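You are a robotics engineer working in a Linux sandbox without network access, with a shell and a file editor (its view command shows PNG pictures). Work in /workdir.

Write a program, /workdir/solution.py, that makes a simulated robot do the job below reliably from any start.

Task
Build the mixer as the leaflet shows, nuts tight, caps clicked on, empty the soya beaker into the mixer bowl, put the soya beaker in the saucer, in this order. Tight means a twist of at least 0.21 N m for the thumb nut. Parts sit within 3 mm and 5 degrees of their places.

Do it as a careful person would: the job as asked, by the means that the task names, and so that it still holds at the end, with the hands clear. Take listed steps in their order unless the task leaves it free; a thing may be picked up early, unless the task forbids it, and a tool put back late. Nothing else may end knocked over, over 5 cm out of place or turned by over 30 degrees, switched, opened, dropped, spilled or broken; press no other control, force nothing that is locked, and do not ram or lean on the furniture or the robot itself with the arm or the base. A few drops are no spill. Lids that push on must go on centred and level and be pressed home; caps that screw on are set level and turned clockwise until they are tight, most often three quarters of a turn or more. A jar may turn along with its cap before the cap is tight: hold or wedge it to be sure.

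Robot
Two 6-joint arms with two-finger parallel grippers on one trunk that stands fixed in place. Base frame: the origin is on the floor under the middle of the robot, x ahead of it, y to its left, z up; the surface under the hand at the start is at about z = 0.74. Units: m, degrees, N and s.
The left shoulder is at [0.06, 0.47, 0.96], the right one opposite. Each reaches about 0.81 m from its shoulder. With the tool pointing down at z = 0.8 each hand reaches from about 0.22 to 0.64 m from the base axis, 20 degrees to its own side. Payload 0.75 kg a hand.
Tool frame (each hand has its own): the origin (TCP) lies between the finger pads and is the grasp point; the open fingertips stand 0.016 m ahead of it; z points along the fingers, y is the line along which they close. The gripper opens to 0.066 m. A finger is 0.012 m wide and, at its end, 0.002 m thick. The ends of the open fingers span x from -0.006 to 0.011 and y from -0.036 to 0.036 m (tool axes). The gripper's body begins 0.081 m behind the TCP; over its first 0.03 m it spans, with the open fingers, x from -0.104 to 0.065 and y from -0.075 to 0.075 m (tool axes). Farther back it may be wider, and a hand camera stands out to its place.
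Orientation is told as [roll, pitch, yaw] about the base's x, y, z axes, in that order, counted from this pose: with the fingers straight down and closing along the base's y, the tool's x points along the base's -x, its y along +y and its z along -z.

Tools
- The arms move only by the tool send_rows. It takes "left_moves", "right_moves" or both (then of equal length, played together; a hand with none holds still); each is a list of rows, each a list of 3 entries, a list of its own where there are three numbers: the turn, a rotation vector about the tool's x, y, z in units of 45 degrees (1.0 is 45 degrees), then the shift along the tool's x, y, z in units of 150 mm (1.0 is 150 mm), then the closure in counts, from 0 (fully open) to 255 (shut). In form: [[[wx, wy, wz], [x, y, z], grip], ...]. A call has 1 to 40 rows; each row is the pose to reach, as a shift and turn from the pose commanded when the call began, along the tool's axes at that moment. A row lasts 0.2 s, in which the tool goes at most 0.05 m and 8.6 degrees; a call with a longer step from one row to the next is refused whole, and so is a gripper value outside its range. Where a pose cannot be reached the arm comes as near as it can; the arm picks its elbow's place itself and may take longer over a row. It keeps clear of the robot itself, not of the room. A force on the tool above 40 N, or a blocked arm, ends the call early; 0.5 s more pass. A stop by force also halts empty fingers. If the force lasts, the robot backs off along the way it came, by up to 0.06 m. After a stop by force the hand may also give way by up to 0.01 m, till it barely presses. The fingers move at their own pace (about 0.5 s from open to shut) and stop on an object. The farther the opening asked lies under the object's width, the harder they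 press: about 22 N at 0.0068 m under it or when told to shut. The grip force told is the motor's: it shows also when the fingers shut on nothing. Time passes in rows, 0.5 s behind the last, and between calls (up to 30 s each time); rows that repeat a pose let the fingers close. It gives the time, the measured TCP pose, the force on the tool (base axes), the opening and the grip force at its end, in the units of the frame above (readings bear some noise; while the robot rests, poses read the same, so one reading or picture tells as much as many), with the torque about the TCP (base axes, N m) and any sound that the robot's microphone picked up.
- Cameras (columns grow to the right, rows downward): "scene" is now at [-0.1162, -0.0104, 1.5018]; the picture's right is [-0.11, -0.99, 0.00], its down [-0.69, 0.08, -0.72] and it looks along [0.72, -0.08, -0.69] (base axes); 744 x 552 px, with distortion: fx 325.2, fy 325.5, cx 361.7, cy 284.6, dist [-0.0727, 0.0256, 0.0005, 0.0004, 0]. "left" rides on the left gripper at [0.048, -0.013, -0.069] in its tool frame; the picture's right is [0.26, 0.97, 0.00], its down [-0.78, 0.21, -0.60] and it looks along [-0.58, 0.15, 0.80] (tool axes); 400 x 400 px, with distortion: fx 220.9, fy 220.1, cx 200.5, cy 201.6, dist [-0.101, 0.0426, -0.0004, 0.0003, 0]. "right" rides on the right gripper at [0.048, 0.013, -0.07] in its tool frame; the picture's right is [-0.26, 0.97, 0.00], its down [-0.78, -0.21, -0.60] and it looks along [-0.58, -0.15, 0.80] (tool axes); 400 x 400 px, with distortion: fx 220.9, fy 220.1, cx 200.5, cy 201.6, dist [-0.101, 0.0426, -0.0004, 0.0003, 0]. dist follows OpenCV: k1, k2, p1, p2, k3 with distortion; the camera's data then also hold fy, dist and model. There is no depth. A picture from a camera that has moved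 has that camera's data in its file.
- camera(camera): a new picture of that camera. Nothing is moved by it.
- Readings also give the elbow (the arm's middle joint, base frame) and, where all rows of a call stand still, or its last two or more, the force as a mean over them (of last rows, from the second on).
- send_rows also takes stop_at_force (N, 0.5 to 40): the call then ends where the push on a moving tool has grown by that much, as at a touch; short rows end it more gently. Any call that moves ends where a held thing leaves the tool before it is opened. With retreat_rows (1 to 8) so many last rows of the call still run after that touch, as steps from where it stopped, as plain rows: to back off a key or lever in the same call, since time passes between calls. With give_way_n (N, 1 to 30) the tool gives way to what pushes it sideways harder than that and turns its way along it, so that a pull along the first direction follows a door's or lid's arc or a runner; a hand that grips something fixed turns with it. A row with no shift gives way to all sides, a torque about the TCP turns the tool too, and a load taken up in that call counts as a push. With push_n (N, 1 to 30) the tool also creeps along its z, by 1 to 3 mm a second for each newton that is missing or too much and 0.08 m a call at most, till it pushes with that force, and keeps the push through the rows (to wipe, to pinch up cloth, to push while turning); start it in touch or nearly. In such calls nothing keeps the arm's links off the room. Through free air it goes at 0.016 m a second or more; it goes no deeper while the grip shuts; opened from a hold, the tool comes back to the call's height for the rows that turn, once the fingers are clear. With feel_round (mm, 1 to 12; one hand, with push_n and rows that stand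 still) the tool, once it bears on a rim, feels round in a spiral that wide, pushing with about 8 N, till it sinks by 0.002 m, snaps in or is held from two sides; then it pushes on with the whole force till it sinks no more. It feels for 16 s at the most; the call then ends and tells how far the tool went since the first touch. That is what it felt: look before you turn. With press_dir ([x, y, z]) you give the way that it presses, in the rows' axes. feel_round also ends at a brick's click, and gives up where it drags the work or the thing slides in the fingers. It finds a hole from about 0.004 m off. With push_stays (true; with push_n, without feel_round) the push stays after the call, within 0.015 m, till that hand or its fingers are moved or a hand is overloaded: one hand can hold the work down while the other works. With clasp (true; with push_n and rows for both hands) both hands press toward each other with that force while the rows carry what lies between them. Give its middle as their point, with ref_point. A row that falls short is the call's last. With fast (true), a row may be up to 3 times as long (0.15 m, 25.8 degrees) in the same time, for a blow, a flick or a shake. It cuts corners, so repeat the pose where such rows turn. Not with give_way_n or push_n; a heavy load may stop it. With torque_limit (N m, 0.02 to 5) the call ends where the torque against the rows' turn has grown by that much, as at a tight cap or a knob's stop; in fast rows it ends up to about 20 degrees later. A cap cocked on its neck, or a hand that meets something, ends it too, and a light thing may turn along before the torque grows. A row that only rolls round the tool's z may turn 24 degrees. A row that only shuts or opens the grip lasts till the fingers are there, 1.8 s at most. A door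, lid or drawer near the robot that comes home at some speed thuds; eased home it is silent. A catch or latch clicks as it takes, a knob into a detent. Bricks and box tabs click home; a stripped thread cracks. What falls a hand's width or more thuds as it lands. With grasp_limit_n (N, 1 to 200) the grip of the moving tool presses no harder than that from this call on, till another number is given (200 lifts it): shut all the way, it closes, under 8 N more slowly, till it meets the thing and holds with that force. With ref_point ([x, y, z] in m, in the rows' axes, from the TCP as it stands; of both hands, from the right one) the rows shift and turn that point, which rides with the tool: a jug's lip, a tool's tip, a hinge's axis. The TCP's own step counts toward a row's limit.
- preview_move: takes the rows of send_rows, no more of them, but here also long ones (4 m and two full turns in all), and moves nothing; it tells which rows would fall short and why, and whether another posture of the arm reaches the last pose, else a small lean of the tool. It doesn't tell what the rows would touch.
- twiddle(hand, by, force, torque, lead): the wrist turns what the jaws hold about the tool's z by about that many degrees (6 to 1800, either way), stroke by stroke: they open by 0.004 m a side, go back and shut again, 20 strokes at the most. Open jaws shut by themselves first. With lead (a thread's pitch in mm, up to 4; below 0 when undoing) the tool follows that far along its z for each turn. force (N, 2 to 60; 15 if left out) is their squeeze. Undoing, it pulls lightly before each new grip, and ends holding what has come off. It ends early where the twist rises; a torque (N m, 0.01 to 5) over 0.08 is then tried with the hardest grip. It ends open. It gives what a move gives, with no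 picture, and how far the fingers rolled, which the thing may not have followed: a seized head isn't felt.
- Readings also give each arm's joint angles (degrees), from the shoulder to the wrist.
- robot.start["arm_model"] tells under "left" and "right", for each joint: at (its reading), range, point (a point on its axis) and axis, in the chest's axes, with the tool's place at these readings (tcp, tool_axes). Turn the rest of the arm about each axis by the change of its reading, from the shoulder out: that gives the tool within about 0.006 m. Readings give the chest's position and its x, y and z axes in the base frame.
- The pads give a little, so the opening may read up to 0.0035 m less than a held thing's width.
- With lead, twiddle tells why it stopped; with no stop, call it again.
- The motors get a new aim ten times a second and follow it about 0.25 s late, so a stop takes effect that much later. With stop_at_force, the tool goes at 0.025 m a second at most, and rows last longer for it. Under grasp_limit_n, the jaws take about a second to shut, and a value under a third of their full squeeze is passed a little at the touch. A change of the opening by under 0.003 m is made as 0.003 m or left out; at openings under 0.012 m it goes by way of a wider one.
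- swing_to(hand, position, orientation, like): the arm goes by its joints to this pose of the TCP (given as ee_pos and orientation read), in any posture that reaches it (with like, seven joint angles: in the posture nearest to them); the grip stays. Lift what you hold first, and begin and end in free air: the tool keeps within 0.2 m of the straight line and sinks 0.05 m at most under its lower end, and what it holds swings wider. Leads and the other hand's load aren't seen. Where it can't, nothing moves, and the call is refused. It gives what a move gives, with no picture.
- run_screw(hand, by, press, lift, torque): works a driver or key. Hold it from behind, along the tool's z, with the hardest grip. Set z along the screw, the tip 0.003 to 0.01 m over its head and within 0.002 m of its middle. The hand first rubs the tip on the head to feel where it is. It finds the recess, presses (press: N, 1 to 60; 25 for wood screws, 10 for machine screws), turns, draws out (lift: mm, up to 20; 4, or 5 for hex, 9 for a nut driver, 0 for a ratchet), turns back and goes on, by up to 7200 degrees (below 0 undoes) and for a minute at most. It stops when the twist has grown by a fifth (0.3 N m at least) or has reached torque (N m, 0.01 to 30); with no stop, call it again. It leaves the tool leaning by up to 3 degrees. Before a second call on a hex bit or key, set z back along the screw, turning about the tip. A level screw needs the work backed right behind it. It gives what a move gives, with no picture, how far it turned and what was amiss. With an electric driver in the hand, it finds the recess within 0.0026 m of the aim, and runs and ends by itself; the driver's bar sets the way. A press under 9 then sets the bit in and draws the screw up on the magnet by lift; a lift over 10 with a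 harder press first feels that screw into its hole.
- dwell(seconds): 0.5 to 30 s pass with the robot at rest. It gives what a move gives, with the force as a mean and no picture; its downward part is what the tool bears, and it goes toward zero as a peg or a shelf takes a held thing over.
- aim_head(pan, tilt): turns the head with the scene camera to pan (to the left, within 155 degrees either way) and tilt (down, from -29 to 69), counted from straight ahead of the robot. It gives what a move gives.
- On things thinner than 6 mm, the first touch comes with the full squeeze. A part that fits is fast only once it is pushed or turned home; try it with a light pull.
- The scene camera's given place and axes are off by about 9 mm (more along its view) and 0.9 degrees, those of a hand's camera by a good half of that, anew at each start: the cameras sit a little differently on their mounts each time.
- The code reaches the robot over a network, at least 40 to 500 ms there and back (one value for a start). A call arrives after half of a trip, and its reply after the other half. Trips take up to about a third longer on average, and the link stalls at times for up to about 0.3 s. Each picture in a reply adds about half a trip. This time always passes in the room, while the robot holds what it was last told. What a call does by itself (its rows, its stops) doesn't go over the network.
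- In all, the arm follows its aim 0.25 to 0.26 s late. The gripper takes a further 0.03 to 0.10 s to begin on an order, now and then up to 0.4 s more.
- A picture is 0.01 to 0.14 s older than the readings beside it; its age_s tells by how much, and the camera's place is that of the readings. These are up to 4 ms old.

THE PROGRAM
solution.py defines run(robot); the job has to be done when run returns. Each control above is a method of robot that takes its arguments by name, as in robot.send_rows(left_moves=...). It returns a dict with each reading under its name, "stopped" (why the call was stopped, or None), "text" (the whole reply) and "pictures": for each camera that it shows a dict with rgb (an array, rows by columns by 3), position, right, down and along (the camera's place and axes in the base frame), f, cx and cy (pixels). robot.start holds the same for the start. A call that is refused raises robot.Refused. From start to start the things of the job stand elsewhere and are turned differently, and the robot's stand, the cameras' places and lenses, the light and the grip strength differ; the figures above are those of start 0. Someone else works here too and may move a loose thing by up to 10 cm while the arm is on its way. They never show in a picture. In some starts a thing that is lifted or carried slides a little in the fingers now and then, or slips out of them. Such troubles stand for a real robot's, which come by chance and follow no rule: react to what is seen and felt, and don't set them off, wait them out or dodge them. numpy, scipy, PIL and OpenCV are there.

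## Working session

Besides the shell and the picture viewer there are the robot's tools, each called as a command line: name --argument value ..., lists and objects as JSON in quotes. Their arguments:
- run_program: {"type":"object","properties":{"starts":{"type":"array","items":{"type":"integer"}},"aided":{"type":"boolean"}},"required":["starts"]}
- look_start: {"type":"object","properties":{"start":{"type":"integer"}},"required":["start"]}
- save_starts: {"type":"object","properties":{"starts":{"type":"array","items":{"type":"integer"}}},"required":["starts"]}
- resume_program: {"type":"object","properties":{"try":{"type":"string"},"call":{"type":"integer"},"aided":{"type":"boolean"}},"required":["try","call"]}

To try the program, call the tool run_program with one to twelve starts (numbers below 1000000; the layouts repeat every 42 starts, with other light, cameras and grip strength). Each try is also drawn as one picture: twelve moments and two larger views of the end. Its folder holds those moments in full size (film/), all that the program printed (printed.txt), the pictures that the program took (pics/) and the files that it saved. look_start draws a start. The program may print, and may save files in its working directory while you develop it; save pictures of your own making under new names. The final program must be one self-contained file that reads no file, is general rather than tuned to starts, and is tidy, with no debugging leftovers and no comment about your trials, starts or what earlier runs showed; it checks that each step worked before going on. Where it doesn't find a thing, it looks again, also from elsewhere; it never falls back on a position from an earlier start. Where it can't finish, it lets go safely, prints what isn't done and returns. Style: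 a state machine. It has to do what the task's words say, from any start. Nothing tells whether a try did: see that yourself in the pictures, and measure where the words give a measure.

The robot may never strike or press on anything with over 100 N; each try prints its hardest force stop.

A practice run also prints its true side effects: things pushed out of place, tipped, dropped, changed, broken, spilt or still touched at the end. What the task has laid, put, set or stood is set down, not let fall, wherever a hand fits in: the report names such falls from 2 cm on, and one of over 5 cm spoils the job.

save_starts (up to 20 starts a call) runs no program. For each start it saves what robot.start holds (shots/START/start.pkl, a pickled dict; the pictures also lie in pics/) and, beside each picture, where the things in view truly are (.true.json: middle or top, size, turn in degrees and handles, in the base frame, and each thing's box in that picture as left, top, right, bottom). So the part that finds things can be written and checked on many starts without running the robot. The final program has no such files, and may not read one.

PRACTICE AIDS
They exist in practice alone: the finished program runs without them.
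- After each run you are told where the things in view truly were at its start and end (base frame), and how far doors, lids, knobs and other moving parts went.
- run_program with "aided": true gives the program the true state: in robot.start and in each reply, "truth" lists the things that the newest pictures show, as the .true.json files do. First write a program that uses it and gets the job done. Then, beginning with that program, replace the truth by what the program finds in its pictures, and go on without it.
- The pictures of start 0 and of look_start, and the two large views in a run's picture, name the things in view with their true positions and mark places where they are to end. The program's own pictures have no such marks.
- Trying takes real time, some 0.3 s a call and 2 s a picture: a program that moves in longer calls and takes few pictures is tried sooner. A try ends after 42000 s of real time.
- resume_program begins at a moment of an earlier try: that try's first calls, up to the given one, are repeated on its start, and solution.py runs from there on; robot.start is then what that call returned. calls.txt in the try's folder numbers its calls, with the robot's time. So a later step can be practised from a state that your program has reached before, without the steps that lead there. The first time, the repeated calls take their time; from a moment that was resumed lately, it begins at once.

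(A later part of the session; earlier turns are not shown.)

```bash
cd /workdir; cat > stats.py <<'E'
import json,glob,sys,numpy as np,collections
def things(s):
    th={}
    for c in ['scene','left','right']:
        for t in json.load(open(f'shots/{s}/pics/000_{c}.true.json'))['things']:
            if 'centre' in t:
                th[(t['name'],tuple(t['centre']))]=t
    return list(th.values())
if __name__=='__main__':
  A=collections.defaultdict(list)
  for s in range(42):
    T=things(s)
    for t in T: A[t['name']].append((s,t))
  for n,l in A.items():
    c=np.array([t['centre'] for s,t in l])
    print(n,len(l),'min',c.min(0),'max',c.max(0),'sizes',set(tuple(t['size']) for s,t in l))
    print('   tilts',[(s,t['tilt'],t['foot_top_z'][0]) for s,t in l if t['tilt']!=(90 if n=='crank cap' else 0) or t['foot_top_z'][0]!=(0.748 if n=='long sleeve' else 0.74)])
    if n in('mixer stand','mixer bridge','peg board'): print('   yaw',[int(t['yaw']) for s,t in l])
  for s in [0,42,84,4,46,88,5,47,89]:
    print(s,[(t['name'][-6:],t['centre'][:2],t['tilt']) for t in things(s) if t['name'] in('mixer stand','shaft cap','thumb nut')])
E
python3 stats.py
```

```text
mixer stand 42 min [ 0.44  -0.123  0.808] max [0.628 0.03  0.808] sizes {(0.29, 0.15, 0.137)}
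   tilts []
   yaw [-105, -90, -103, 72, -177, 61, -90, -105, 79, -45, 82, -69, 91, 117, 110, 74, -85, -77, -51, 172, -168, 93, -107, -78, -84, -70, -95, 93, -90, 19, 88, 94, -24, 91, -150, 96, 179, -81, -106, -88, -96, -90]
mixer bowl 42 min [0.48  0.165 0.776] max [0.668 0.357 0.776] sizes {(0.175, 0.175, 0.072)}
   tilts []
mixer paddle 42 min [ 0.485 -0.458  0.807] max [ 0.751 -0.248  0.807] sizes {(0.116, 0.116, 0.133)}
   tilts []
mixer bridge 42 min [ 0.224 -0.139  0.745] max [0.421 0.021 0.745] sizes {(0.278, 0.042, 0.01)}
   tilts []
   yaw [-88, -90, -89, -90, -93, -97, -95, -96, -93, -89, -92, -98, -93, -89, -88, -85, -91, -86, -93, -79, 95, -90, -90, -98, -82, -71, -98, -95, 92, -91, -89, 113, -91, -98, -97, -90, -97, -98, -90, 105, -90, -98]
long sleeve 84 min [ 0.294 -0.436  0.795] max [ 0.464 -0.241  0.795] sizes {(0.02, 0.02, 0.095)}
   tilts []
shaft bush 42 min [ 0.272 -0.602  0.75 ] max [ 0.663 -0.075  0.758] sizes {(0.03, 0.03, 0.02)}
   tilts [(3, 0, 0.748), (6, 0, 0.748), (9, 0, 0.748), (10, 90, 0.734), (17, 0, 0.748), (26, 0, 0.748), (29, 0, 0.748), (32, 0, 0.748), (41, 0, 0.748)]
mixer crank 42 min [ 0.286 -0.607  0.757] max [ 0.733 -0.061  0.757] sizes {(0.091, 0.024, 0.034)}
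   tilts []
thumb nut 84 min [ 0.267 -0.635  0.747] max [0.673 0.067 0.755] sizes {(0.028, 0.028, 0.014)}
   tilts [(1, 0, 0.748), (2, 0, 0.748), (5, 45, 0.733), (11, 0, 0.748), (12, 0, 0.748), (13, 0, 0.748), (16, 20, 0.738), (18, 0, 0.748), (19, 0, 0.748), (21, 0, 0.748), (23, 0, 0.748), (25, 25, 0.735), (25, 0, 0.748), (26, 40, 0.734), (29, 0, 0.748), (31, 45, 0.733), (35, 0, 0.748), (40, 0, 0.748)]
shaft cap 42 min [ 0.263 -0.599  0.748] max [ 0.605 -0.076  0.756] sizes {(0.018, 0.018, 0.016)}
   tilts [(4, 180, 0.74), (12, 90, 0.738), (18, 0, 0.748), (23, 0, 0.748), (31, 0, 0.748), (38, 0, 0.748)]
crank cap 42 min [ 0.282 -0.618  0.751] max [ 0.761 -0.112  0.759] sizes {(0.022, 0.022, 0.038)}
   tilts [(0, 90, 0.748), (4, 90, 0.748), (19, 104, 0.735)]
soya beaker 42 min [ 0.283 -0.032  0.783] max [0.575 0.233 0.783] sizes {(0.058, 0.057, 0.085)}
   tilts []
saucer 42 min [0.27  0.196 0.746] max [0.485 0.362 0.746] sizes {(0.095, 0.095, 0.012)}
   tilts []
peg board 33 min [ 0.266 -0.421  0.753] max [ 0.41  -0.314  0.753] sizes {(0.21, 0.11, 0.026)}
   tilts []
   yaw [-74, -94, -86, -98, -78, -85, -90, -90, -87, -90, -111, -90, -89, -95, -81, -73, -90, -90, -87, -110, -87, -77, -88, -95, -93, -90, -96, -95, -87, -86, -94, -90, -95]
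0 [(' stand', [0.556, -0.017], 0), ('mb nut', [0.673, -0.232], 0), ('mb nut', [0.662, -0.371], 0), ('ft cap', [0.419, -0.085], 0)]
42 [(' stand', [0.556, -0.017], 0), ('mb nut', [0.673, -0.232], 0), ('mb nut', [0.662, -0.371], 0), ('ft cap', [0.419, -0.085], 0)]
84 [(' stand', [0.556, -0.017], 0), ('mb nut', [0.673, -0.232], 0), ('mb nut', [0.662, -0.371], 0), ('ft cap', [0.419, -0.085], 0)]
4 [(' stand', [0.462, -0.037], 0), ('mb nut', [0.344, -0.174], 0), ('mb nut', [0.44, -0.236], 0), ('ft cap', [0.398, -0.438], 180)]
46 [(' stand', [0.462, -0.037], 0), ('mb nut', [0.344, -0.174], 0), ('mb nut', [0.44, -0.236], 0), ('ft cap', [0.398, -0.438], 180)]
88 [(' stand', [0.462, -0.037], 0), ('mb nut', [0.344, -0.174], 0), ('mb nut', [0.44, -0.236], 0), ('ft cap', [0.398, -0.438], 180)]
5 [(' stand', [0.551, -0.082], 0), ('mb nut', [0.338, -0.279], 0), ('mb nut', [0.275, -0.084], 45), ('ft cap', [0.506, -0.37], 0)]
47 [(' stand', [0.551, -0.082], 0), ('mb nut', [0.338, -0.279], 0), ('mb nut', [0.275, -0.084], 45), ('ft cap', [0.506, -0.37], 0)]
89 [(' stand', [0.551, -0.082], 0), ('mb nut', [0.338, -0.279], 0), ('mb nut', [0.275, -0.084], 45), ('ft cap', [0.506, -0.37], 0)]
```

```bash
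cd /workdir; mkdir -p dev; cat > dev/base0.py <<'E'
import numpy as np, pickle, cv2, time
from scipy.spatial.transform import Rotation as Rot
R0=np.diag([-1.,1,-1])
def ori(rpy): return Rot.from_euler('xyz',rpy,degrees=True).as_matrix()@R0
def rpy(R): return Rot.from_matrix(R@R0).as_euler('xyz',degrees=True)
LOG=[]
class Arm:
    def __init__(s,robot,side):
        s.r=robot; s.side=side; st=robot.start
        s.p=np.array(st[side+'_ee_pos']); s.R=R0.copy(); s.grip=0; s.last=st
    def rows(s,p,R,grip=None,v=0.04,w=8,hold=1):
        if grip is not None: s.grip=grip
        d=s.R.T@(np.array(p)-s.p); rv=Rot.from_matrix(s.R.T@R).as_rotvec(degrees=True)
        n=int(max(1,np.ceil(np.linalg.norm(d)/v),np.ceil(np.linalg.norm(rv)/w)))
        rows=[[list(rv*k/n/45),list(d*k/n/0.15),s.grip] for k in range(1,n+1)]
        return rows+[rows[-1]]*hold
    def go(s,p,R,grip=None,v=0.04,w=8,hold=1,**kw):
        rows=s.rows(p,R,grip,v,w,hold)
        o=s.r.send_rows(**{s.side+'_moves':rows},**kw)
        s.p=np.array(p,float); s.R=R.copy(); s.last=o
        LOG.append(('go',s.side,s.p.copy(),s.R.copy(),o))
        print(s.side,'cmd',np.round(p,4),np.round(rpy(R),1),'got',o[s.side+'_ee_pos'],o[s.side+'_orientation'],'F',o[s.side+'_ft_force'],'gap',o[s.side+'_finger_gap'],o['stopped'])
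        return o
def shot(robot,cam):
    o=robot.camera(camera=cam); LOG.append(('cam',cam,o)); return o
def save(): pickle.dump(LOG,open('log.pkl','wb'))
E
cat > dev/e1.py <<'E'
def run(robot):
    L=Arm(robot,'left'); R=Arm(robot,'right')
    print(robot.start.keys()); print(robot.start.get('truth'))
    o=L.go([0.35,0.45,1.1],ori([0,0,0]))
    print(o.keys()); print(o['text']); print(o['pictures'].keys())
    R.go([0.35,-0.45,1.1],ori([0,0,0]))
    o=shot(robot,'scene'); print(o['text'])
    for y,z in [(-0.15,1.02),(-0.05,1.02),(0.05,1.02)]:
        R.go([0.6,y,z],ori([0,-35,20]))
        shot(robot,'right')
    save()
E
cat dev/base0.py dev/e1.py > solution.py
```

```text
(no output)
```

run_program --starts '[0]' --aided true

```text
start 0: the program ran to its end; ended at 12 s after 9 calls; force stops 0; side effects: none; picture: runs/005_start0/film.png
truly, at the start (base frame, m): mixer stand middle [0.556, -0.017, 0.808], turned -105.0 degrees; mixer bowl middle [0.595, 0.292, 0.776], turned -59.0 degrees; mixer paddle middle [0.564, -0.292, 0.807], turned -89.0 degrees; mixer bridge middle [0.347, -0.082, 0.745], turned -88.0 degrees; long sleeve middle [0.41, -0.275, 0.795], turned -74.0 degrees; long sleeve middle [0.426, -0.333, 0.795], turned -74.0 degrees; shaft bush middle [0.424, -0.541, 0.75], turned 39.0 degrees; mixer crank middle [0.577, -0.418, 0.757], turned -145.0 degrees; thumb nut middle [0.673, -0.232, 0.747], turned -70.0 degrees; thumb nut middle [0.662, -0.371, 0.747], turned 37.0 degrees; shaft cap middle [0.419, -0.085, 0.748], turned 121.0 degrees; crank cap middle [0.36, -0.355, 0.759], turned 31.0 degrees; soya beaker middle [0.392, 0.174, 0.783], turned 32.0 degrees; saucer top [0.392, 0.325, 0.744], turned -112.0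 degrees; saucer middle [0.392, 0.325, 0.746], turned -112.0 degrees; peg board middle [0.404, -0.355, 0.753], turned -74.0 degrees
truly, at the end (base frame, m): mixer stand middle [0.556, -0.017, 0.808], turned -105.0 degrees; mixer bowl middle [0.595, 0.292, 0.776], turned -59.0 degrees; mixer paddle middle [0.564, -0.292, 0.807], turned -89.0 degrees; mixer bridge middle [0.347, -0.082, 0.745], turned -88.0 degrees; long sleeve middle [0.41, -0.275, 0.795], turned -74.0 degrees; long sleeve middle [0.426, -0.333, 0.795], turned -74.0 degrees; shaft bush middle [0.424, -0.541, 0.75], turned 39.0 degrees; thumb nut middle [0.673, -0.232, 0.747], turned -70.0 degrees; thumb nut middle [0.662, -0.371, 0.747], turned 37.0 degrees; shaft cap middle [0.419, -0.085, 0.748], turned 121.0 degrees; crank cap middle [0.36, -0.355, 0.759], turned 31.0 degrees; soya beaker middle [0.392, 0.174, 0.783], turned 32.0 degrees; saucer top [0.392, 0.325, 0.744], turned -112.0 degrees; leaflet middle [0.813, -0.114, 0.873], turned -87.0 degrees; saucer middle [0.392, 0.325, 0.746], turned -112.0 degrees; peg board middle [0.404, -0.355, 0.753], turned -74.0 degrees
, -0.355, 0.759], 'size': [0.022, 0.022, 0.038], 'yaw': 31.0, 'tilt': 90, 'foot_top_z': [0.748, 0.77]}, {'name': 'soya beaker', 'centre': [0.392, 0.174, 0.783], 'size': [0.058, 0.057, 0.085], 'yaw': 32.0, 'tilt': 0, 'foot_top_z': [0.74, 0.825]}, {'name': 'saucer', 'top': [0.392, 0.325, 0.744], 'size': [0.089, 0.089], 'yaw': -112.0}, {'name': 'saucer', 'centre': [0.392, 0.325, 0.746], 'size': [0.095, 0.095, 0.012], 'yaw': -112.0, 'tilt': 0, 'foot_top_z': [0.74, 0.752]}, {'name': 'peg board', 'centre': [0.404, -0.355, 0.753], 'size': [0.21, 0.11, 0.026], 'yaw': -74.0, 'tilt': 0, 'foot_top_z': [0.74, 0.766]}]
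left cmd [0.35 0.45 1.1 ] [0. 0. 0.] got [0.3519, 0.4484, 1.0934] [-0.3, 1.4, -0.1] F [2.9, -0.7, -3.1] gap 0.066 None
dict_keys(['stopped', 'text', 't', 'left_ee_pos', 'left_orientation', 'left_ft_force', 'left_ft_torque', 'left_finger_gap', 'left_grasp_force', 'left_joint angles', 'left_elbow', 'right_ee_pos', 'right_orientation', 'right_ft_force', 'right_ft_torque', 'right_finger_gap', 'right_grasp_force', 'right_joint angles', 'right_elbow', "left joints allow a turn about the tool's z of", 'chest position', 'chest axes', 'head pan, tilt', 'truth', 'pictures'])
t: 2.5
left_ee_pos: [0.3519, 0.4484, 1.0934]
left_orientation: [-0.3, 1.4, -0.1]
left_ft_force: [2.9, -0.7, -3.1]
left_ft_torque: [0.07, -0.22, 0.03]
left_finger_gap: 0.066
left_grasp_force: 0.0
left_joint angles: [4.0, -11.4, 0.0, 96.3, 0.4, 96.6, 3.9]
left_elbow: [0.0591, 0.47, 1.266]
right_ee_pos: [0.3129, -0.1657, 1.0574]
right_orientation: [-0.5, 0.5, 0.1]
right_ft_force: [-0.1, -0.2, 1.0]
right_ft_torque: [-0.05, -0.05, 0.01]
right_finger_gap: 0.066
right_grasp_force: 0.1
right_joint angles: [50.3, 7.5, 0.0, 81.0, 0.1, 92.2, 50.1]
right_elbow: [0.123, -0.3939, 1.2499]
left joints allow a turn about the tool's z of: [170.0, -170.0]
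chest position: [-0.0, 0.0001, 0.9599]
chest axes: [[1.0, 0.0, 0.0], [0.0, 1.0, 0.0], [0.0, 0.0, 1.0]]
head pan, tilt: [-6.5, 43.9]
dict_keys([])
right cmd [ 0.35 -0.45  1.1 ] [0. 0. 0.] got [0.353, -0.4494, 1.0941] [0.2, 1.8, 0.1] F [-0.8, 0.7, -6.2] gap 0.066 None
taken
right cmd [ 0.6  -0.15  1.02] [  0. -35.  20.] got [0.5979, -0.1525, 1.0196] [-0.2, -33.8, 20.1] F [-13.0, -9.3, -3.0] gap 0.066 None
right cmd [ 0.6  -0.05  1.02] [  0. -35.  20.] got [0.5964, -0.0721, 1.0165] [-0.3, -33.8, 20.2] F [-8.5, -6.8, -2.6] gap 0.066 None
right cmd [0.6  0.05 1.02] [  0. -35.  20.] got [0.5972, -0.071, 1.0188] [-0.1, -34.3, 20.1] F [-6.2, -6.1, -0.3] gap 0.066 None
```

```bash
cd /workdir; ls runs/005_start0 runs/005_start0/*/; cat runs/005_start0/calls.txt; python3 -c "
import cv2,numpy as np,glob
f=sorted(glob.glob('runs/005_start0/pics/*right.png'))
print(f)
ims=[cv2.rotate(cv2.resize(cv2.imread(x),None,fx=2.5,fy=2.5,interpolation=cv2.INTER_CUBIC),cv2.ROTATE_180) for x in f[-3:-1]]
cv2.imwrite('v/a.png',np.hstack(ims))
"
```

```text
runs/005_start0:
calls.txt
film
film.png
log.pkl
pics
printed.txt
solution.py

runs/005_start0/film/:
00_0s.png
01_0s.png
02_5s.png
03_5s.png
04_5s.png
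05_5s.png
06_5s.png
07_10s.png
08_10s.png
09_10s.png
10_12s.png
11_12s.png

runs/005_start0/pics/:
000_left.json
000_left.png
000_right.json
000_right.png
000_scene.json
000_scene.png
004_scene.json
004_scene.png
006_right.json
006_right.png
009_right.json
009_right.png
011_right.json
011_right.png
1 2.5 s send_rows
2 5.0 s send_rows
3 5.3 s camera
4 8.4 s send_rows
5 8.7 s camera
6 10.3 s send_rows
7 10.6 s camera
8 11.7 s send_rows
9 12.0 s camera
['runs/005_start0/pics/000_right.png', 'runs/005_start0/pics/006_right.png', 'runs/005_start0/pics/009_right.png', 'runs/005_start0/pics/011_right.png']
```

View /workdir/v/a.png

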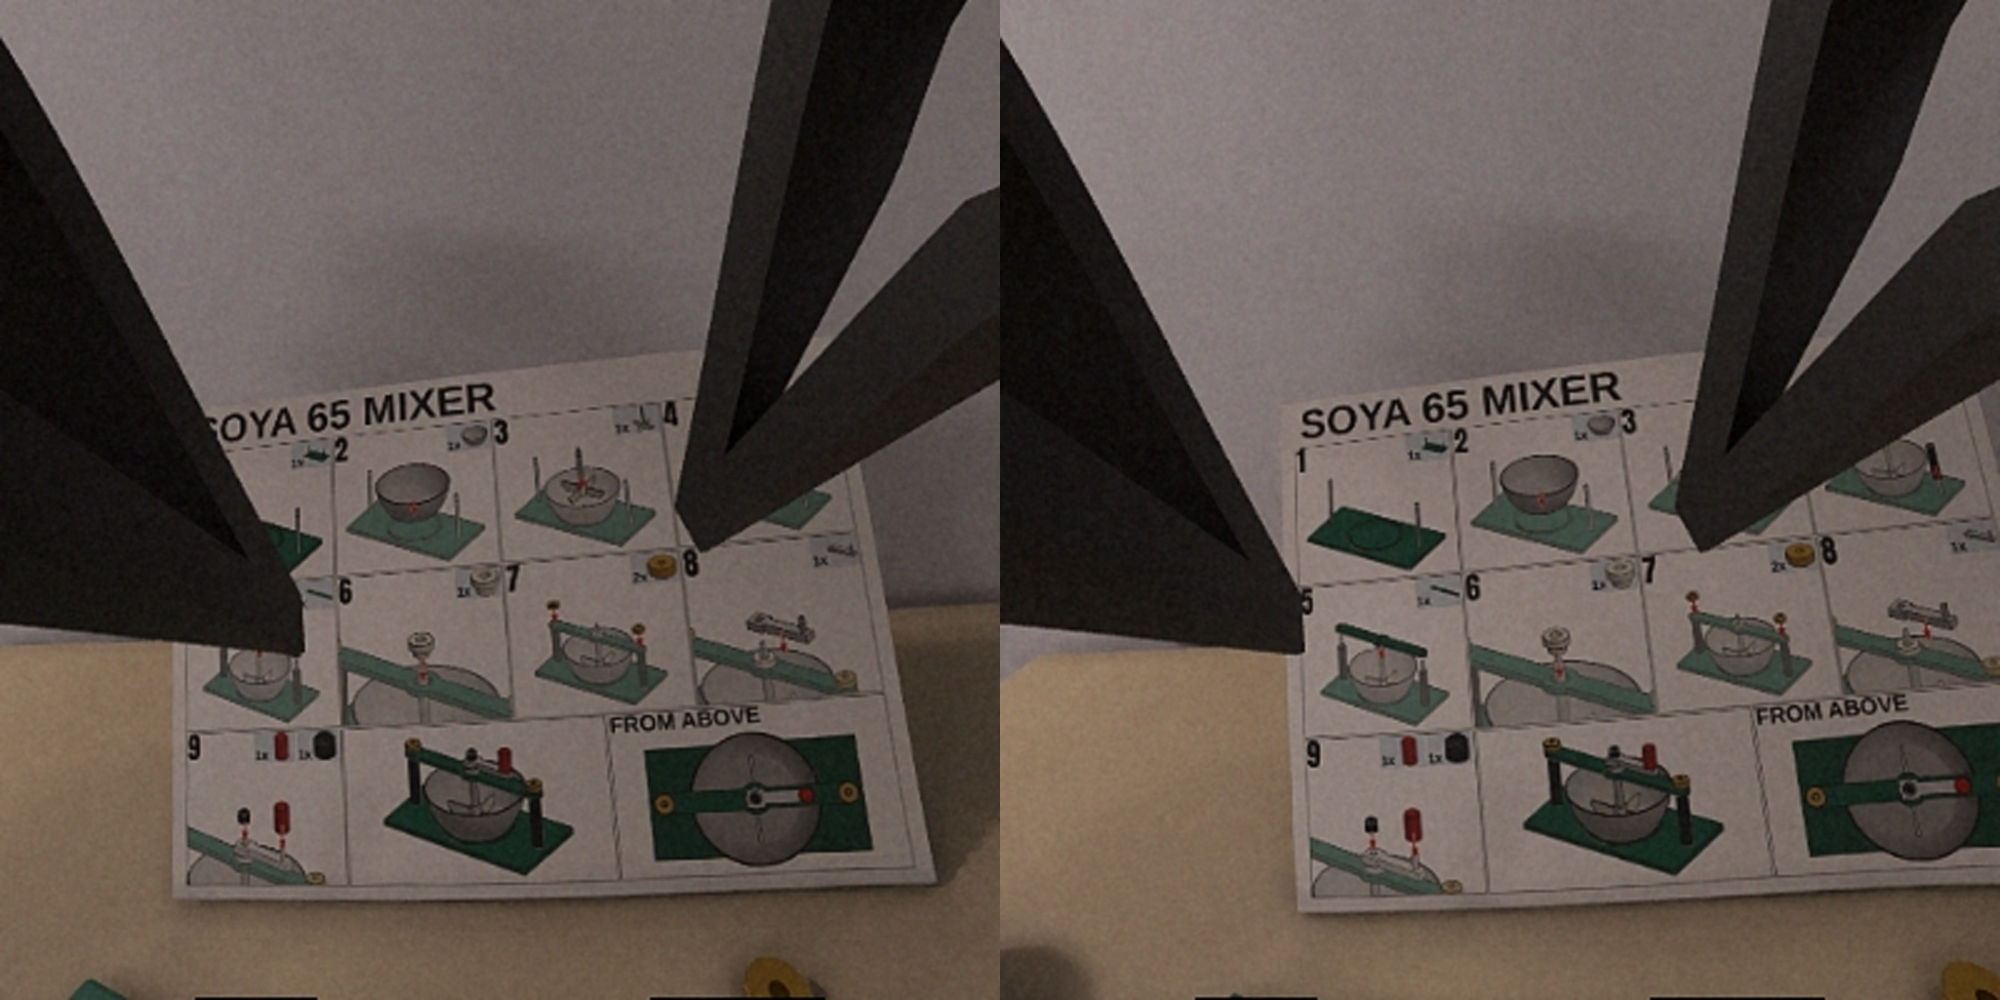

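```bash
cd /workdir
cat > dev/e2.py <<'E'
def run(robot):
    L=Arm(robot,'left'); R=Arm(robot,'right')
    L.go([0.35,0.35,1.0],ori([0,0,0]))
    R.go([0.35,-0.45,1.0],ori([0,0,0]))
    def look(A,p,o,via=0.95):
        if via:
            A.go([A.p[0],A.p[1],max(via,A.p[2])],A.R,hold=0); A.go([p[0],p[1],max(via,p[2])],ori(o),hold=0)
        A.go(p,ori(o),hold=2); shot(robot,A.side)
    look(R,[0.424,-0.541,0.775],[0,0,0])
    look(R,[0.424,-0.541,0.775],[0,-30,0],0)
    look(R,[0.424,-0.541,0.775],[0,30,0],0)
    look(R,[0.577,-0.418,0.80],[0,0,-30])
    look(R,[0.577,-0.418,0.80],[0,0,35],0)
    look(R,[0.577,-0.418,0.80],[0,-30,-50],0)
    look(R,[0.662,-0.371,0.775],[0,-20,0])
    look(R,[0.564,-0.292,0.90],[0,0,20])
    look(R,[0.564,-0.292,0.90],[0,-35,20],0)
    look(R,[0.52,-0.31,0.85],[0,-20,20],0)
    look(R,[0.35,-0.36,0.79],[0,0,0])
    look(R,[0.42,-0.30,0.87],[0,0,0])
    look(R,[0.419,-0.085,0.775],[0,0,30])
    look(R,[0.347,-0.082,0.785],[0,0,0])
    look(R,[0.35,-0.20,0.785],[0,0,0])
    look(R,[0.524,-0.138,0.90],[0,-10,30])
    look(R,[0.524,-0.138,0.89],[0,-40,30],0)
    look(R,[0.53,-0.04,0.82],[0,-30,45])
    R.go([0.53,-0.04,1.0],R.R);R.go([0.35,-0.35,1.0],ori([0,0,0]))
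    look(L,[0.595,0.292,0.85],[0,0,0])
    look(L,[0.50,0.292,0.83],[0,-20,0])
    look(L,[0.392,0.174,0.86],[0,0,0])
    look(L,[0.392,0.325,0.80],[0,0,0])
    save()
E
cat dev/base0.py dev/e2.py > solution.py
```

```text
(no output)
```

run_program --starts '[0]' --aided true

```text
start 0: the program ran to its end; ended at 113 s after 78 calls; force stops 0; side effects: none; picture: runs/006_start0/film.png
truly, at the start (base frame, m): mixer stand middle [0.556, -0.017, 0.808], turned -105.0 degrees; mixer bowl middle [0.595, 0.292, 0.776], turned -59.0 degrees; mixer paddle middle [0.564, -0.292, 0.807], turned -89.0 degrees; mixer bridge middle [0.347, -0.082, 0.745], turned -88.0 degrees; long sleeve middle [0.41, -0.275, 0.795], turned -74.0 degrees; long sleeve middle [0.426, -0.333, 0.795], turned -74.0 degrees; shaft bush middle [0.424, -0.541, 0.75], turned 39.0 degrees; mixer crank middle [0.577, -0.418, 0.757], turned -145.0 degrees; thumb nut middle [0.673, -0.232, 0.747], turned -70.0 degrees; thumb nut middle [0.662, -0.371, 0.747], turned 37.0 degrees; shaft cap middle [0.419, -0.085, 0.748], turned 121.0 degrees; crank cap middle [0.36, -0.355, 0.759], turned 31.0 degrees; soya beaker middle [0.392, 0.174, 0.783], turned 32.0 degrees; saucer top [0.392, 0.325, 0.744], turned -112.0 degrees; saucer middle [0.392, 0.325, 0.746], turned -112.0 degrees; peg board middle [0.404, -0.355, 0.753], turned -74.0 degrees
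truly, at the end (base frame, m): mixer stand middle [0.556, -0.017, 0.808], turned -105.0 degrees; mixer bowl middle [0.595, 0.292, 0.776], turned -59.0 degrees; mixer paddle middle [0.564, -0.292, 0.807], turned -89.0 degrees; mixer bridge middle [0.347, -0.082, 0.745], turned -88.0 degrees; long sleeve middle [0.41, -0.275, 0.795], turned -74.0 degrees; long sleeve middle [0.426, -0.333, 0.795], turned -74.0 degrees; shaft bush middle [0.424, -0.541, 0.75], turned 39.0 degrees; mixer crank middle [0.576, -0.416, 0.757], turned -154.0 degrees; thumb nut middle [0.673, -0.232, 0.747], turned -70.0 degrees; thumb nut middle [0.686, -0.421, 0.747], turned 37.0 degrees; shaft cap middle [0.419, -0.085, 0.748], turned 121.0 degrees; crank cap middle [0.36, -0.355, 0.759], turned 31.0 degrees; soya beaker middle [0.392, 0.174, 0.783], turned 32.0 degrees; saucer top [0.392, 0.325, 0.744], turned -112.0 degrees; saucer middle [0.392, 0.325, 0.746], turned -112.0 degrees; peg board middle [0.404, -0.355, 0.753], turned -74.0 degrees
[ 0.524 -0.138  0.95 ] [  0. -10.  30.] got [0.538, -0.1373, 0.9393] [2.9, -4.3, 29.3] F [-17.4, -11.1, -4.2] gap 0.066 None
right cmd [ 0.524 -0.138  0.9  ] [  0. -10.  30.] got [0.5343, -0.1396, 0.8711] [2.7, -2.5, 29.6] F [17.9, 11.2, 1.0] gap 0.066 None
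right cmd [ 0.524 -0.138  0.89 ] [  0. -40.  30.] got [0.532, -0.1393, 0.8629] [3.1, -32.5, 28.2] F [10.4, 6.9, -2.5] gap 0.066 None
right cmd [ 0.524 -0.138  0.95 ] [  0. -40.  30.] got [0.5357, -0.1377, 0.915] [3.0, -32.2, 28.3] F [-1.5, -0.8, -5.8] gap 0.066 None
right cmd [ 0.53 -0.04  0.95] [  0. -30.  45.] got [0.5467, -0.0434, 0.9375] [4.4, -25.2, 42.7] F [-13.7, -11.9, -2.9] gap 0.066 None
right cmd [ 0.53 -0.04  0.82] [  0. -30.  45.] got [0.5346, -0.0417, 0.8126] [4.4, -25.4, 43.0] F [1.1, -0.2, 3.4] gap 0.066 None
right cmd [ 0.53 -0.04  1.  ] [  0. -30.  45.] got [0.5496, -0.0363, 0.9792] [4.5, -24.8, 43.3] F [-5.2, -3.6, -0.1] gap 0.066 None
right cmd [ 0.35 -0.35  1.  ] [0. 0. 0.] got [0.373, -0.3439, 0.9992] [-0.1, 6.8, 0.3] F [9.7, 3.5, 1.0] gap 0.066 None
left cmd [0.35 0.35 1.  ] [0. 0. 0.] got [0.3504, 0.3503, 0.9989] [0.0, 0.6, 0.0] F [0.2, 0.0, 0.1] gap 0.066 None
left cmd [0.595 0.292 0.95 ] [0. 0. 0.] got [0.5921, 0.2904, 0.9489] [0.0, 0.7, 0.0] F [-16.9, 5.4, -3.8] gap 0.066 None
left cmd [0.595 0.292 0.85 ] [0. 0. 0.] got [0.5924, 0.2908, 0.8558] [-0.1, 0.2, 0.0] F [2.7, -1.3, 2.7] gap 0.066 None
left cmd [0.595 0.292 0.95 ] [0. 0. 0.] got [0.5927, 0.291, 0.9377] [0.3, 1.4, -0.1] F [-10.2, 4.0, -4.0] gap 0.066 None
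left cmd [0.5   0.292 0.95 ] [  0. -20.   0.] got [0.5018, 0.291, 0.9381] [0.5, -17.7, 0.0] F [9.4, -3.9, 0.0] gap 0.066 None
left cmd [0.5   0.292 0.83 ] [  0. -20.   0.] got [0.5005, 0.2891, 0.8346] [-0.2, -19.7, 0.3] F [2.4, -1.2, 3.9] gap 0.066 None
left cmd [0.5   0.292 0.95 ] [  0. -20.   0.] got [0.4975, 0.2889, 0.9328] [0.9, -17.7, 0.0] F [1.0, 0.0, -5.0] gap 0.066 None
left cmd [0.392 0.174 0.95 ] [0. 0. 0.] got [0.3926, 0.1754, 0.9532] [0.3, 0.1, -0.3] F [-7.9, 7.9, -1.8] gap 0.066 None
left cmd [0.392 0.174 0.86 ] [0. 0. 0.] got [0.393, 0.1724, 0.8689] [0.0, 0.0, -0.3] F [1.2, -0.2, 3.0] gap 0.066 None
left cmd [0.392 0.174 0.95 ] [0. 0. 0.] got [0.3892, 0.1743, 0.9349] [1.6, 1.8, -0.2] F [0.9, -0.5, -5.1] gap 0.066 None
left cmd [0.392 0.325 0.95 ] [0. 0. 0.] got [0.3909, 0.3221, 0.9445] [0.6, 1.6, -0.2] F [9.0, -3.9, 0.9] gap 0.066 None
left cmd [0.392 0.325 0.8  ] [0. 0. 0.] got [0.3946, 0.3233, 0.806] [-0.2, 0.0, -0.3] F [1.4, -1.2, 3.7] gap 0.066 None
```

```bash
cd /workdir; head -40 runs/006_start0/printed.txt | cut -c1-230; cat > mont.py <<'E'
import cv2,numpy as np,glob,sys
def mont(files,out,cols=3,scale=1.5,rot=False,gain=True,crop=None):
    ims=[]
    for f in files:
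        im=cv2.imread(f) if isinstance(f,str) else f
        if crop: im=im[crop[1]:crop[3],crop[0]:crop[2]]
        if gain: im=np.clip(im*(200/max(60,np.percentile(im,97))),0,255).astype(np.uint8)
        im=cv2.resize(im,None,fx=scale,fy=scale,interpolation=cv2.INTER_CUBIC)
        if rot: im=cv2.rotate(im,cv2.ROTATE_180)
        if isinstance(f,str): cv2.putText(im,f.split('/')[-1][:-4],(5,18),0,0.6,(0,255,255),2)
        ims.append(im)
    h=max(i.shape[0] for i in ims); w=max(i.shape[1] for i in ims)
    ims=[cv2.copyMakeBorder(i,0,h-i.shape[0],0,w-i.shape[1],0) for i in ims]
    while len(ims)%cols: ims.append(np.zeros_like(ims[0]))
    cv2.imwrite(out,np.vstack([np.hstack(ims[i:i+cols]) for i in range(0,len(ims),cols)]))
E
python3 -c "
from mont import *
f=sorted(glob.glob('runs/006_start0/pics/*.png'))[3:]
mont(f[:9],'v/a.png',rot=True);mont(f[9:18],'v/b.png',rot=True);mont(f[18:],'v/c.png',rot=True,cols=2)
"
```

```text
left cmd [0.35 0.35 1.  ] [0. 0. 0.] got [0.3515, 0.3491, 0.9964] [0.5, 1.3, -0.1] F [8.3, -3.9, 1.7] gap 0.066 None
right cmd [ 0.35 -0.45  1.  ] [0. 0. 0.] got [0.3526, -0.4489, 1.0005] [0.3, 1.1, 0.1] F [6.5, 0.5, 2.9] gap 0.066 None
right cmd [ 0.35 -0.45  1.  ] [0. 0. 0.] got [0.3524, -0.4494, 1.0] [0.3, 1.1, 0.1] F [6.7, 0.8, 2.6] gap 0.066 None
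right cmd [ 0.424 -0.541  0.95 ] [0. 0. 0.] got [0.4174, -0.5375, 0.9534] [0.6, 0.9, 0.1] F [-8.2, 2.7, -1.7] gap 0.066 None
right cmd [ 0.424 -0.541  0.775] [0. 0. 0.] got [0.4275, -0.5395, 0.7794] [0.4, 0.1, 0.1] F [1.9, -0.5, 4.3] gap 0.066 None
right cmd [ 0.424 -0.541  0.775] [  0. -30.   0.] got [0.4222, -0.5366, 0.7696] [0.6, -22.9, 0.7] F [7.7, -2.1, -5.5] gap 0.066 None
right cmd [ 0.424 -0.541  0.775] [ 0. 30.  0.] got [0.4225, -0.5388, 0.777] [0.7, 35.8, 0.3] F [-10.1, 0.9, 2.3] gap 0.066 None
right cmd [ 0.424 -0.541  0.95 ] [ 0. 30.  0.] got [0.4381, -0.5381, 0.9353] [0.9, 37.9, 0.1] F [-1.4, 0.4, -5.2] gap 0.066 None
right cmd [ 0.577 -0.418  0.95 ] [  0.   0. -30.] got [0.5887, -0.416, 0.934] [-3.1, 6.2, -30.0] F [-16.6, -1.2, -2.6] gap 0.066 None
right cmd [ 0.577 -0.418  0.8  ] [  0.   0. -30.] got [0.5788, -0.417, 0.7902] [-2.6, 5.3, -30.3] F [1.1, 0.3, 3.8] gap 0.066 None
right cmd [ 0.577 -0.418  0.8  ] [ 0.  0. 35.] got [0.5774, -0.4171, 0.7862] [3.6, 5.0, 35.0] F [0.9, 0.0, 1.8] gap 0.066 None
right cmd [ 0.577 -0.418  0.8  ] [  0. -30. -50.] got [0.5742, -0.4181, 0.7798] [-5.7, -25.4, -47.0] F [-4.2, -2.1, -0.3] gap 0.066 None
right cmd [ 0.577 -0.418  0.95 ] [  0. -30. -50.] got [0.5873, -0.4183, 0.9116] [-7.3, -24.8, -46.2] F [-1.0, -0.5, -5.4] gap 0.066 None
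right cmd [ 0.662 -0.371  0.95 ] [  0. -20.   0.] got [0.6761, -0.3698, 0.9238] [-0.2, -13.6, -0.1] F [-19.8, -2.4, -3.0] gap 0.066 None
right cmd [ 0.662 -0.371  0.775] [  0. -20.   0.] got [0.6593, -0.3677, 0.7586] [0.1, -14.0, 0.1] F [1.9, -0.6, 11.5] gap 0.0655 None
right cmd [ 0.662 -0.371  0.95 ] [  0. -20.   0.] got [0.6783, -0.3706, 0.922] [-0.1, -13.5, 0.1] F [-19.7, -3.3, -4.1] gap 0.066 None
right cmd [ 0.564 -0.292  0.95 ] [ 0.  0. 20.] got [0.58, -0.2899, 0.9157] [2.2, 7.2, 19.8] F [17.7, 5.9, -0.2] gap 0.066 None
right cmd [ 0.564 -0.292  0.9  ] [ 0.  0. 20.] got [0.572, -0.2916, 0.8662] [2.3, 7.9, 20.0] F [21.7, 6.3, -0.4] gap 0.066 None
right cmd [ 0.564 -0.292  0.9  ] [  0. -35.  20.] got [0.572, -0.2921, 0.8701] [2.4, -27.4, 18.8] F [12.0, 3.7, -2.4] gap 0.066 None
right cmd [ 0.52 -0.31  0.85] [  0. -20.  20.] got [0.529, -0.3082, 0.846] [2.3, -14.9, 19.5] F [2.2, 1.3, 2.7] gap 0.066 None
right cmd [ 0.52 -0.31  0.95] [  0. -20.  20.] got [0.5325, -0.3097, 0.9217] [2.4, -12.1, 19.7] F [-1.1, 0.8, -5.9] gap 0.066 None
right cmd [ 0.35 -0.36  0.95] [0. 0. 0.] got [0.3729, -0.3611, 0.9534] [-0.3, 6.4, 0.4] F [9.8, 3.6, 0.2] gap 0.066 None
right cmd [ 0.35 -0.36  0.79] [0. 0. 0.] got [0.3559, -0.3634, 0.807] [0.0, 5.3, 0.0] F [2.1, 1.5, 4.0] gap 0.066 None
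right cmd [ 0.35 -0.36  0.95] [0. 0. 0.] got [0.366, -0.3601, 0.9466] [-0.5, 7.3, 0.1] F [0.0, -0.2, -5.0] gap 0.066 None
right cmd [ 0.42 -0.3   0.95] [0. 0. 0.] got [0.4356, -0.3026, 0.9479] [-0.3, 5.9, 0.1] F [-9.4, -3.6, -1.9] gap 0.066 None
right cmd [ 0.42 -0.3   0.87] [0. 0. 0.] got [0.43, -0.3007, 0.8747] [-0.1, 5.4, 0.1] F [2.8, -0.2, 3.9] gap 0.066 None
right cmd [ 0.42 -0.3   0.95] [0. 0. 0.] got [0.4359, -0.2994, 0.9348] [-0.9, 7.7, 0.3] F [-0.8, 1.1, -5.6] gap 0.066 None
right cmd [ 0.419 -0.085  0.95 ] [ 0.  0. 30.] got [0.4329, -0.0881, 0.9541] [2.5, 5.4, 29.7] F [-13.3, -12.5, -4.6] gap 0.066 None
right cmd [ 0.419 -0.085  0.775] [ 0.  0. 30.] got [0.4195, -0.0869, 0.7837] [2.7, 4.9, 30.1] F [2.6, 2.5, 2.7] gap 0.066 None
right cmd [ 0.419 -0.085  0.95 ] [ 0.  0. 30.] got [0.4318, -0.0866, 0.9314] [2.3, 7.3, 30.5] F [-2.6, -3.4, -5.3] gap 0.066 None
right cmd [ 0.347 -0.082  0.95 ] [0. 0. 0.] got [0.3674, -0.0827, 0.9417] [-1.8, 7.0, 0.2] F [10.2, 12.8, 1.2] gap 0.066 None
right cmd [ 0.347 -0.082  0.785] [0. 0. 0.] got [0.3511, -0.0827, 0.7976] [0.0, 5.5, -0.1] F [2.3, 1.8, 3.3] gap 0.066 None
right cmd [ 0.347 -0.082  0.95 ] [0. 0. 0.] got [0.3629, -0.0825, 0.9378] [-1.9, 7.3, 0.2] F [-1.6, -1.7, -6.0] gap 0.066 None
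right cmd [ 0.35 -0.2   0.95] [0. 0. 0.] got [0.3681, -0.1985, 0.9512] [-1.0, 7.0, 0.0] F [9.3, 7.4, 2.2] gap 0.066 None
right cmd [ 0.35  -0.2    0.785] [0. 0. 0.] got [0.3542, -0.197, 0.799] [0.2, 5.5, -0.1] F [2.5, 1.5, 3.5] gap 0.066 None
right cmd [ 0.35 -0.2   0.95] [0. 0. 0.] got [0.3657, -0.2, 0.9448] [-1.2, 7.4, 0.3] F [-1.2, -0.1, -5.8] gap 0.066 None
right cmd [ 0.524 -0.138  0.95 ] [  0. -10.  30.] got [0.538, -0.1373, 0.9393] [2.9, -4.3, 29.3] F [-17.4, -11.1, -4.2] gap 0.066 None
right cmd [ 0.524 -0.138  0.9  ] [  0. -10.  30.] got [0.5343, -0.1396, 0.8711] [2.7, -2.5, 29.6] F [17.9, 11.2, 1.0] gap 0.066 None
right cmd [ 0.524 -0.138  0.89 ] [  0. -40.  30.] got [0.532, -0.1393, 0.8629] [3.1, -32.5, 28.2] F [10.4, 6.9, -2.5] gap 0.066 None
right cmd [ 0.524 -0.138  0.95 ] [  0. -40.  30.] got [0.5357, -0.1377, 0.915] [3.0, -32.2, 28.3] F [-1.5, -0.8, -5.8] gap 0.066 None
```

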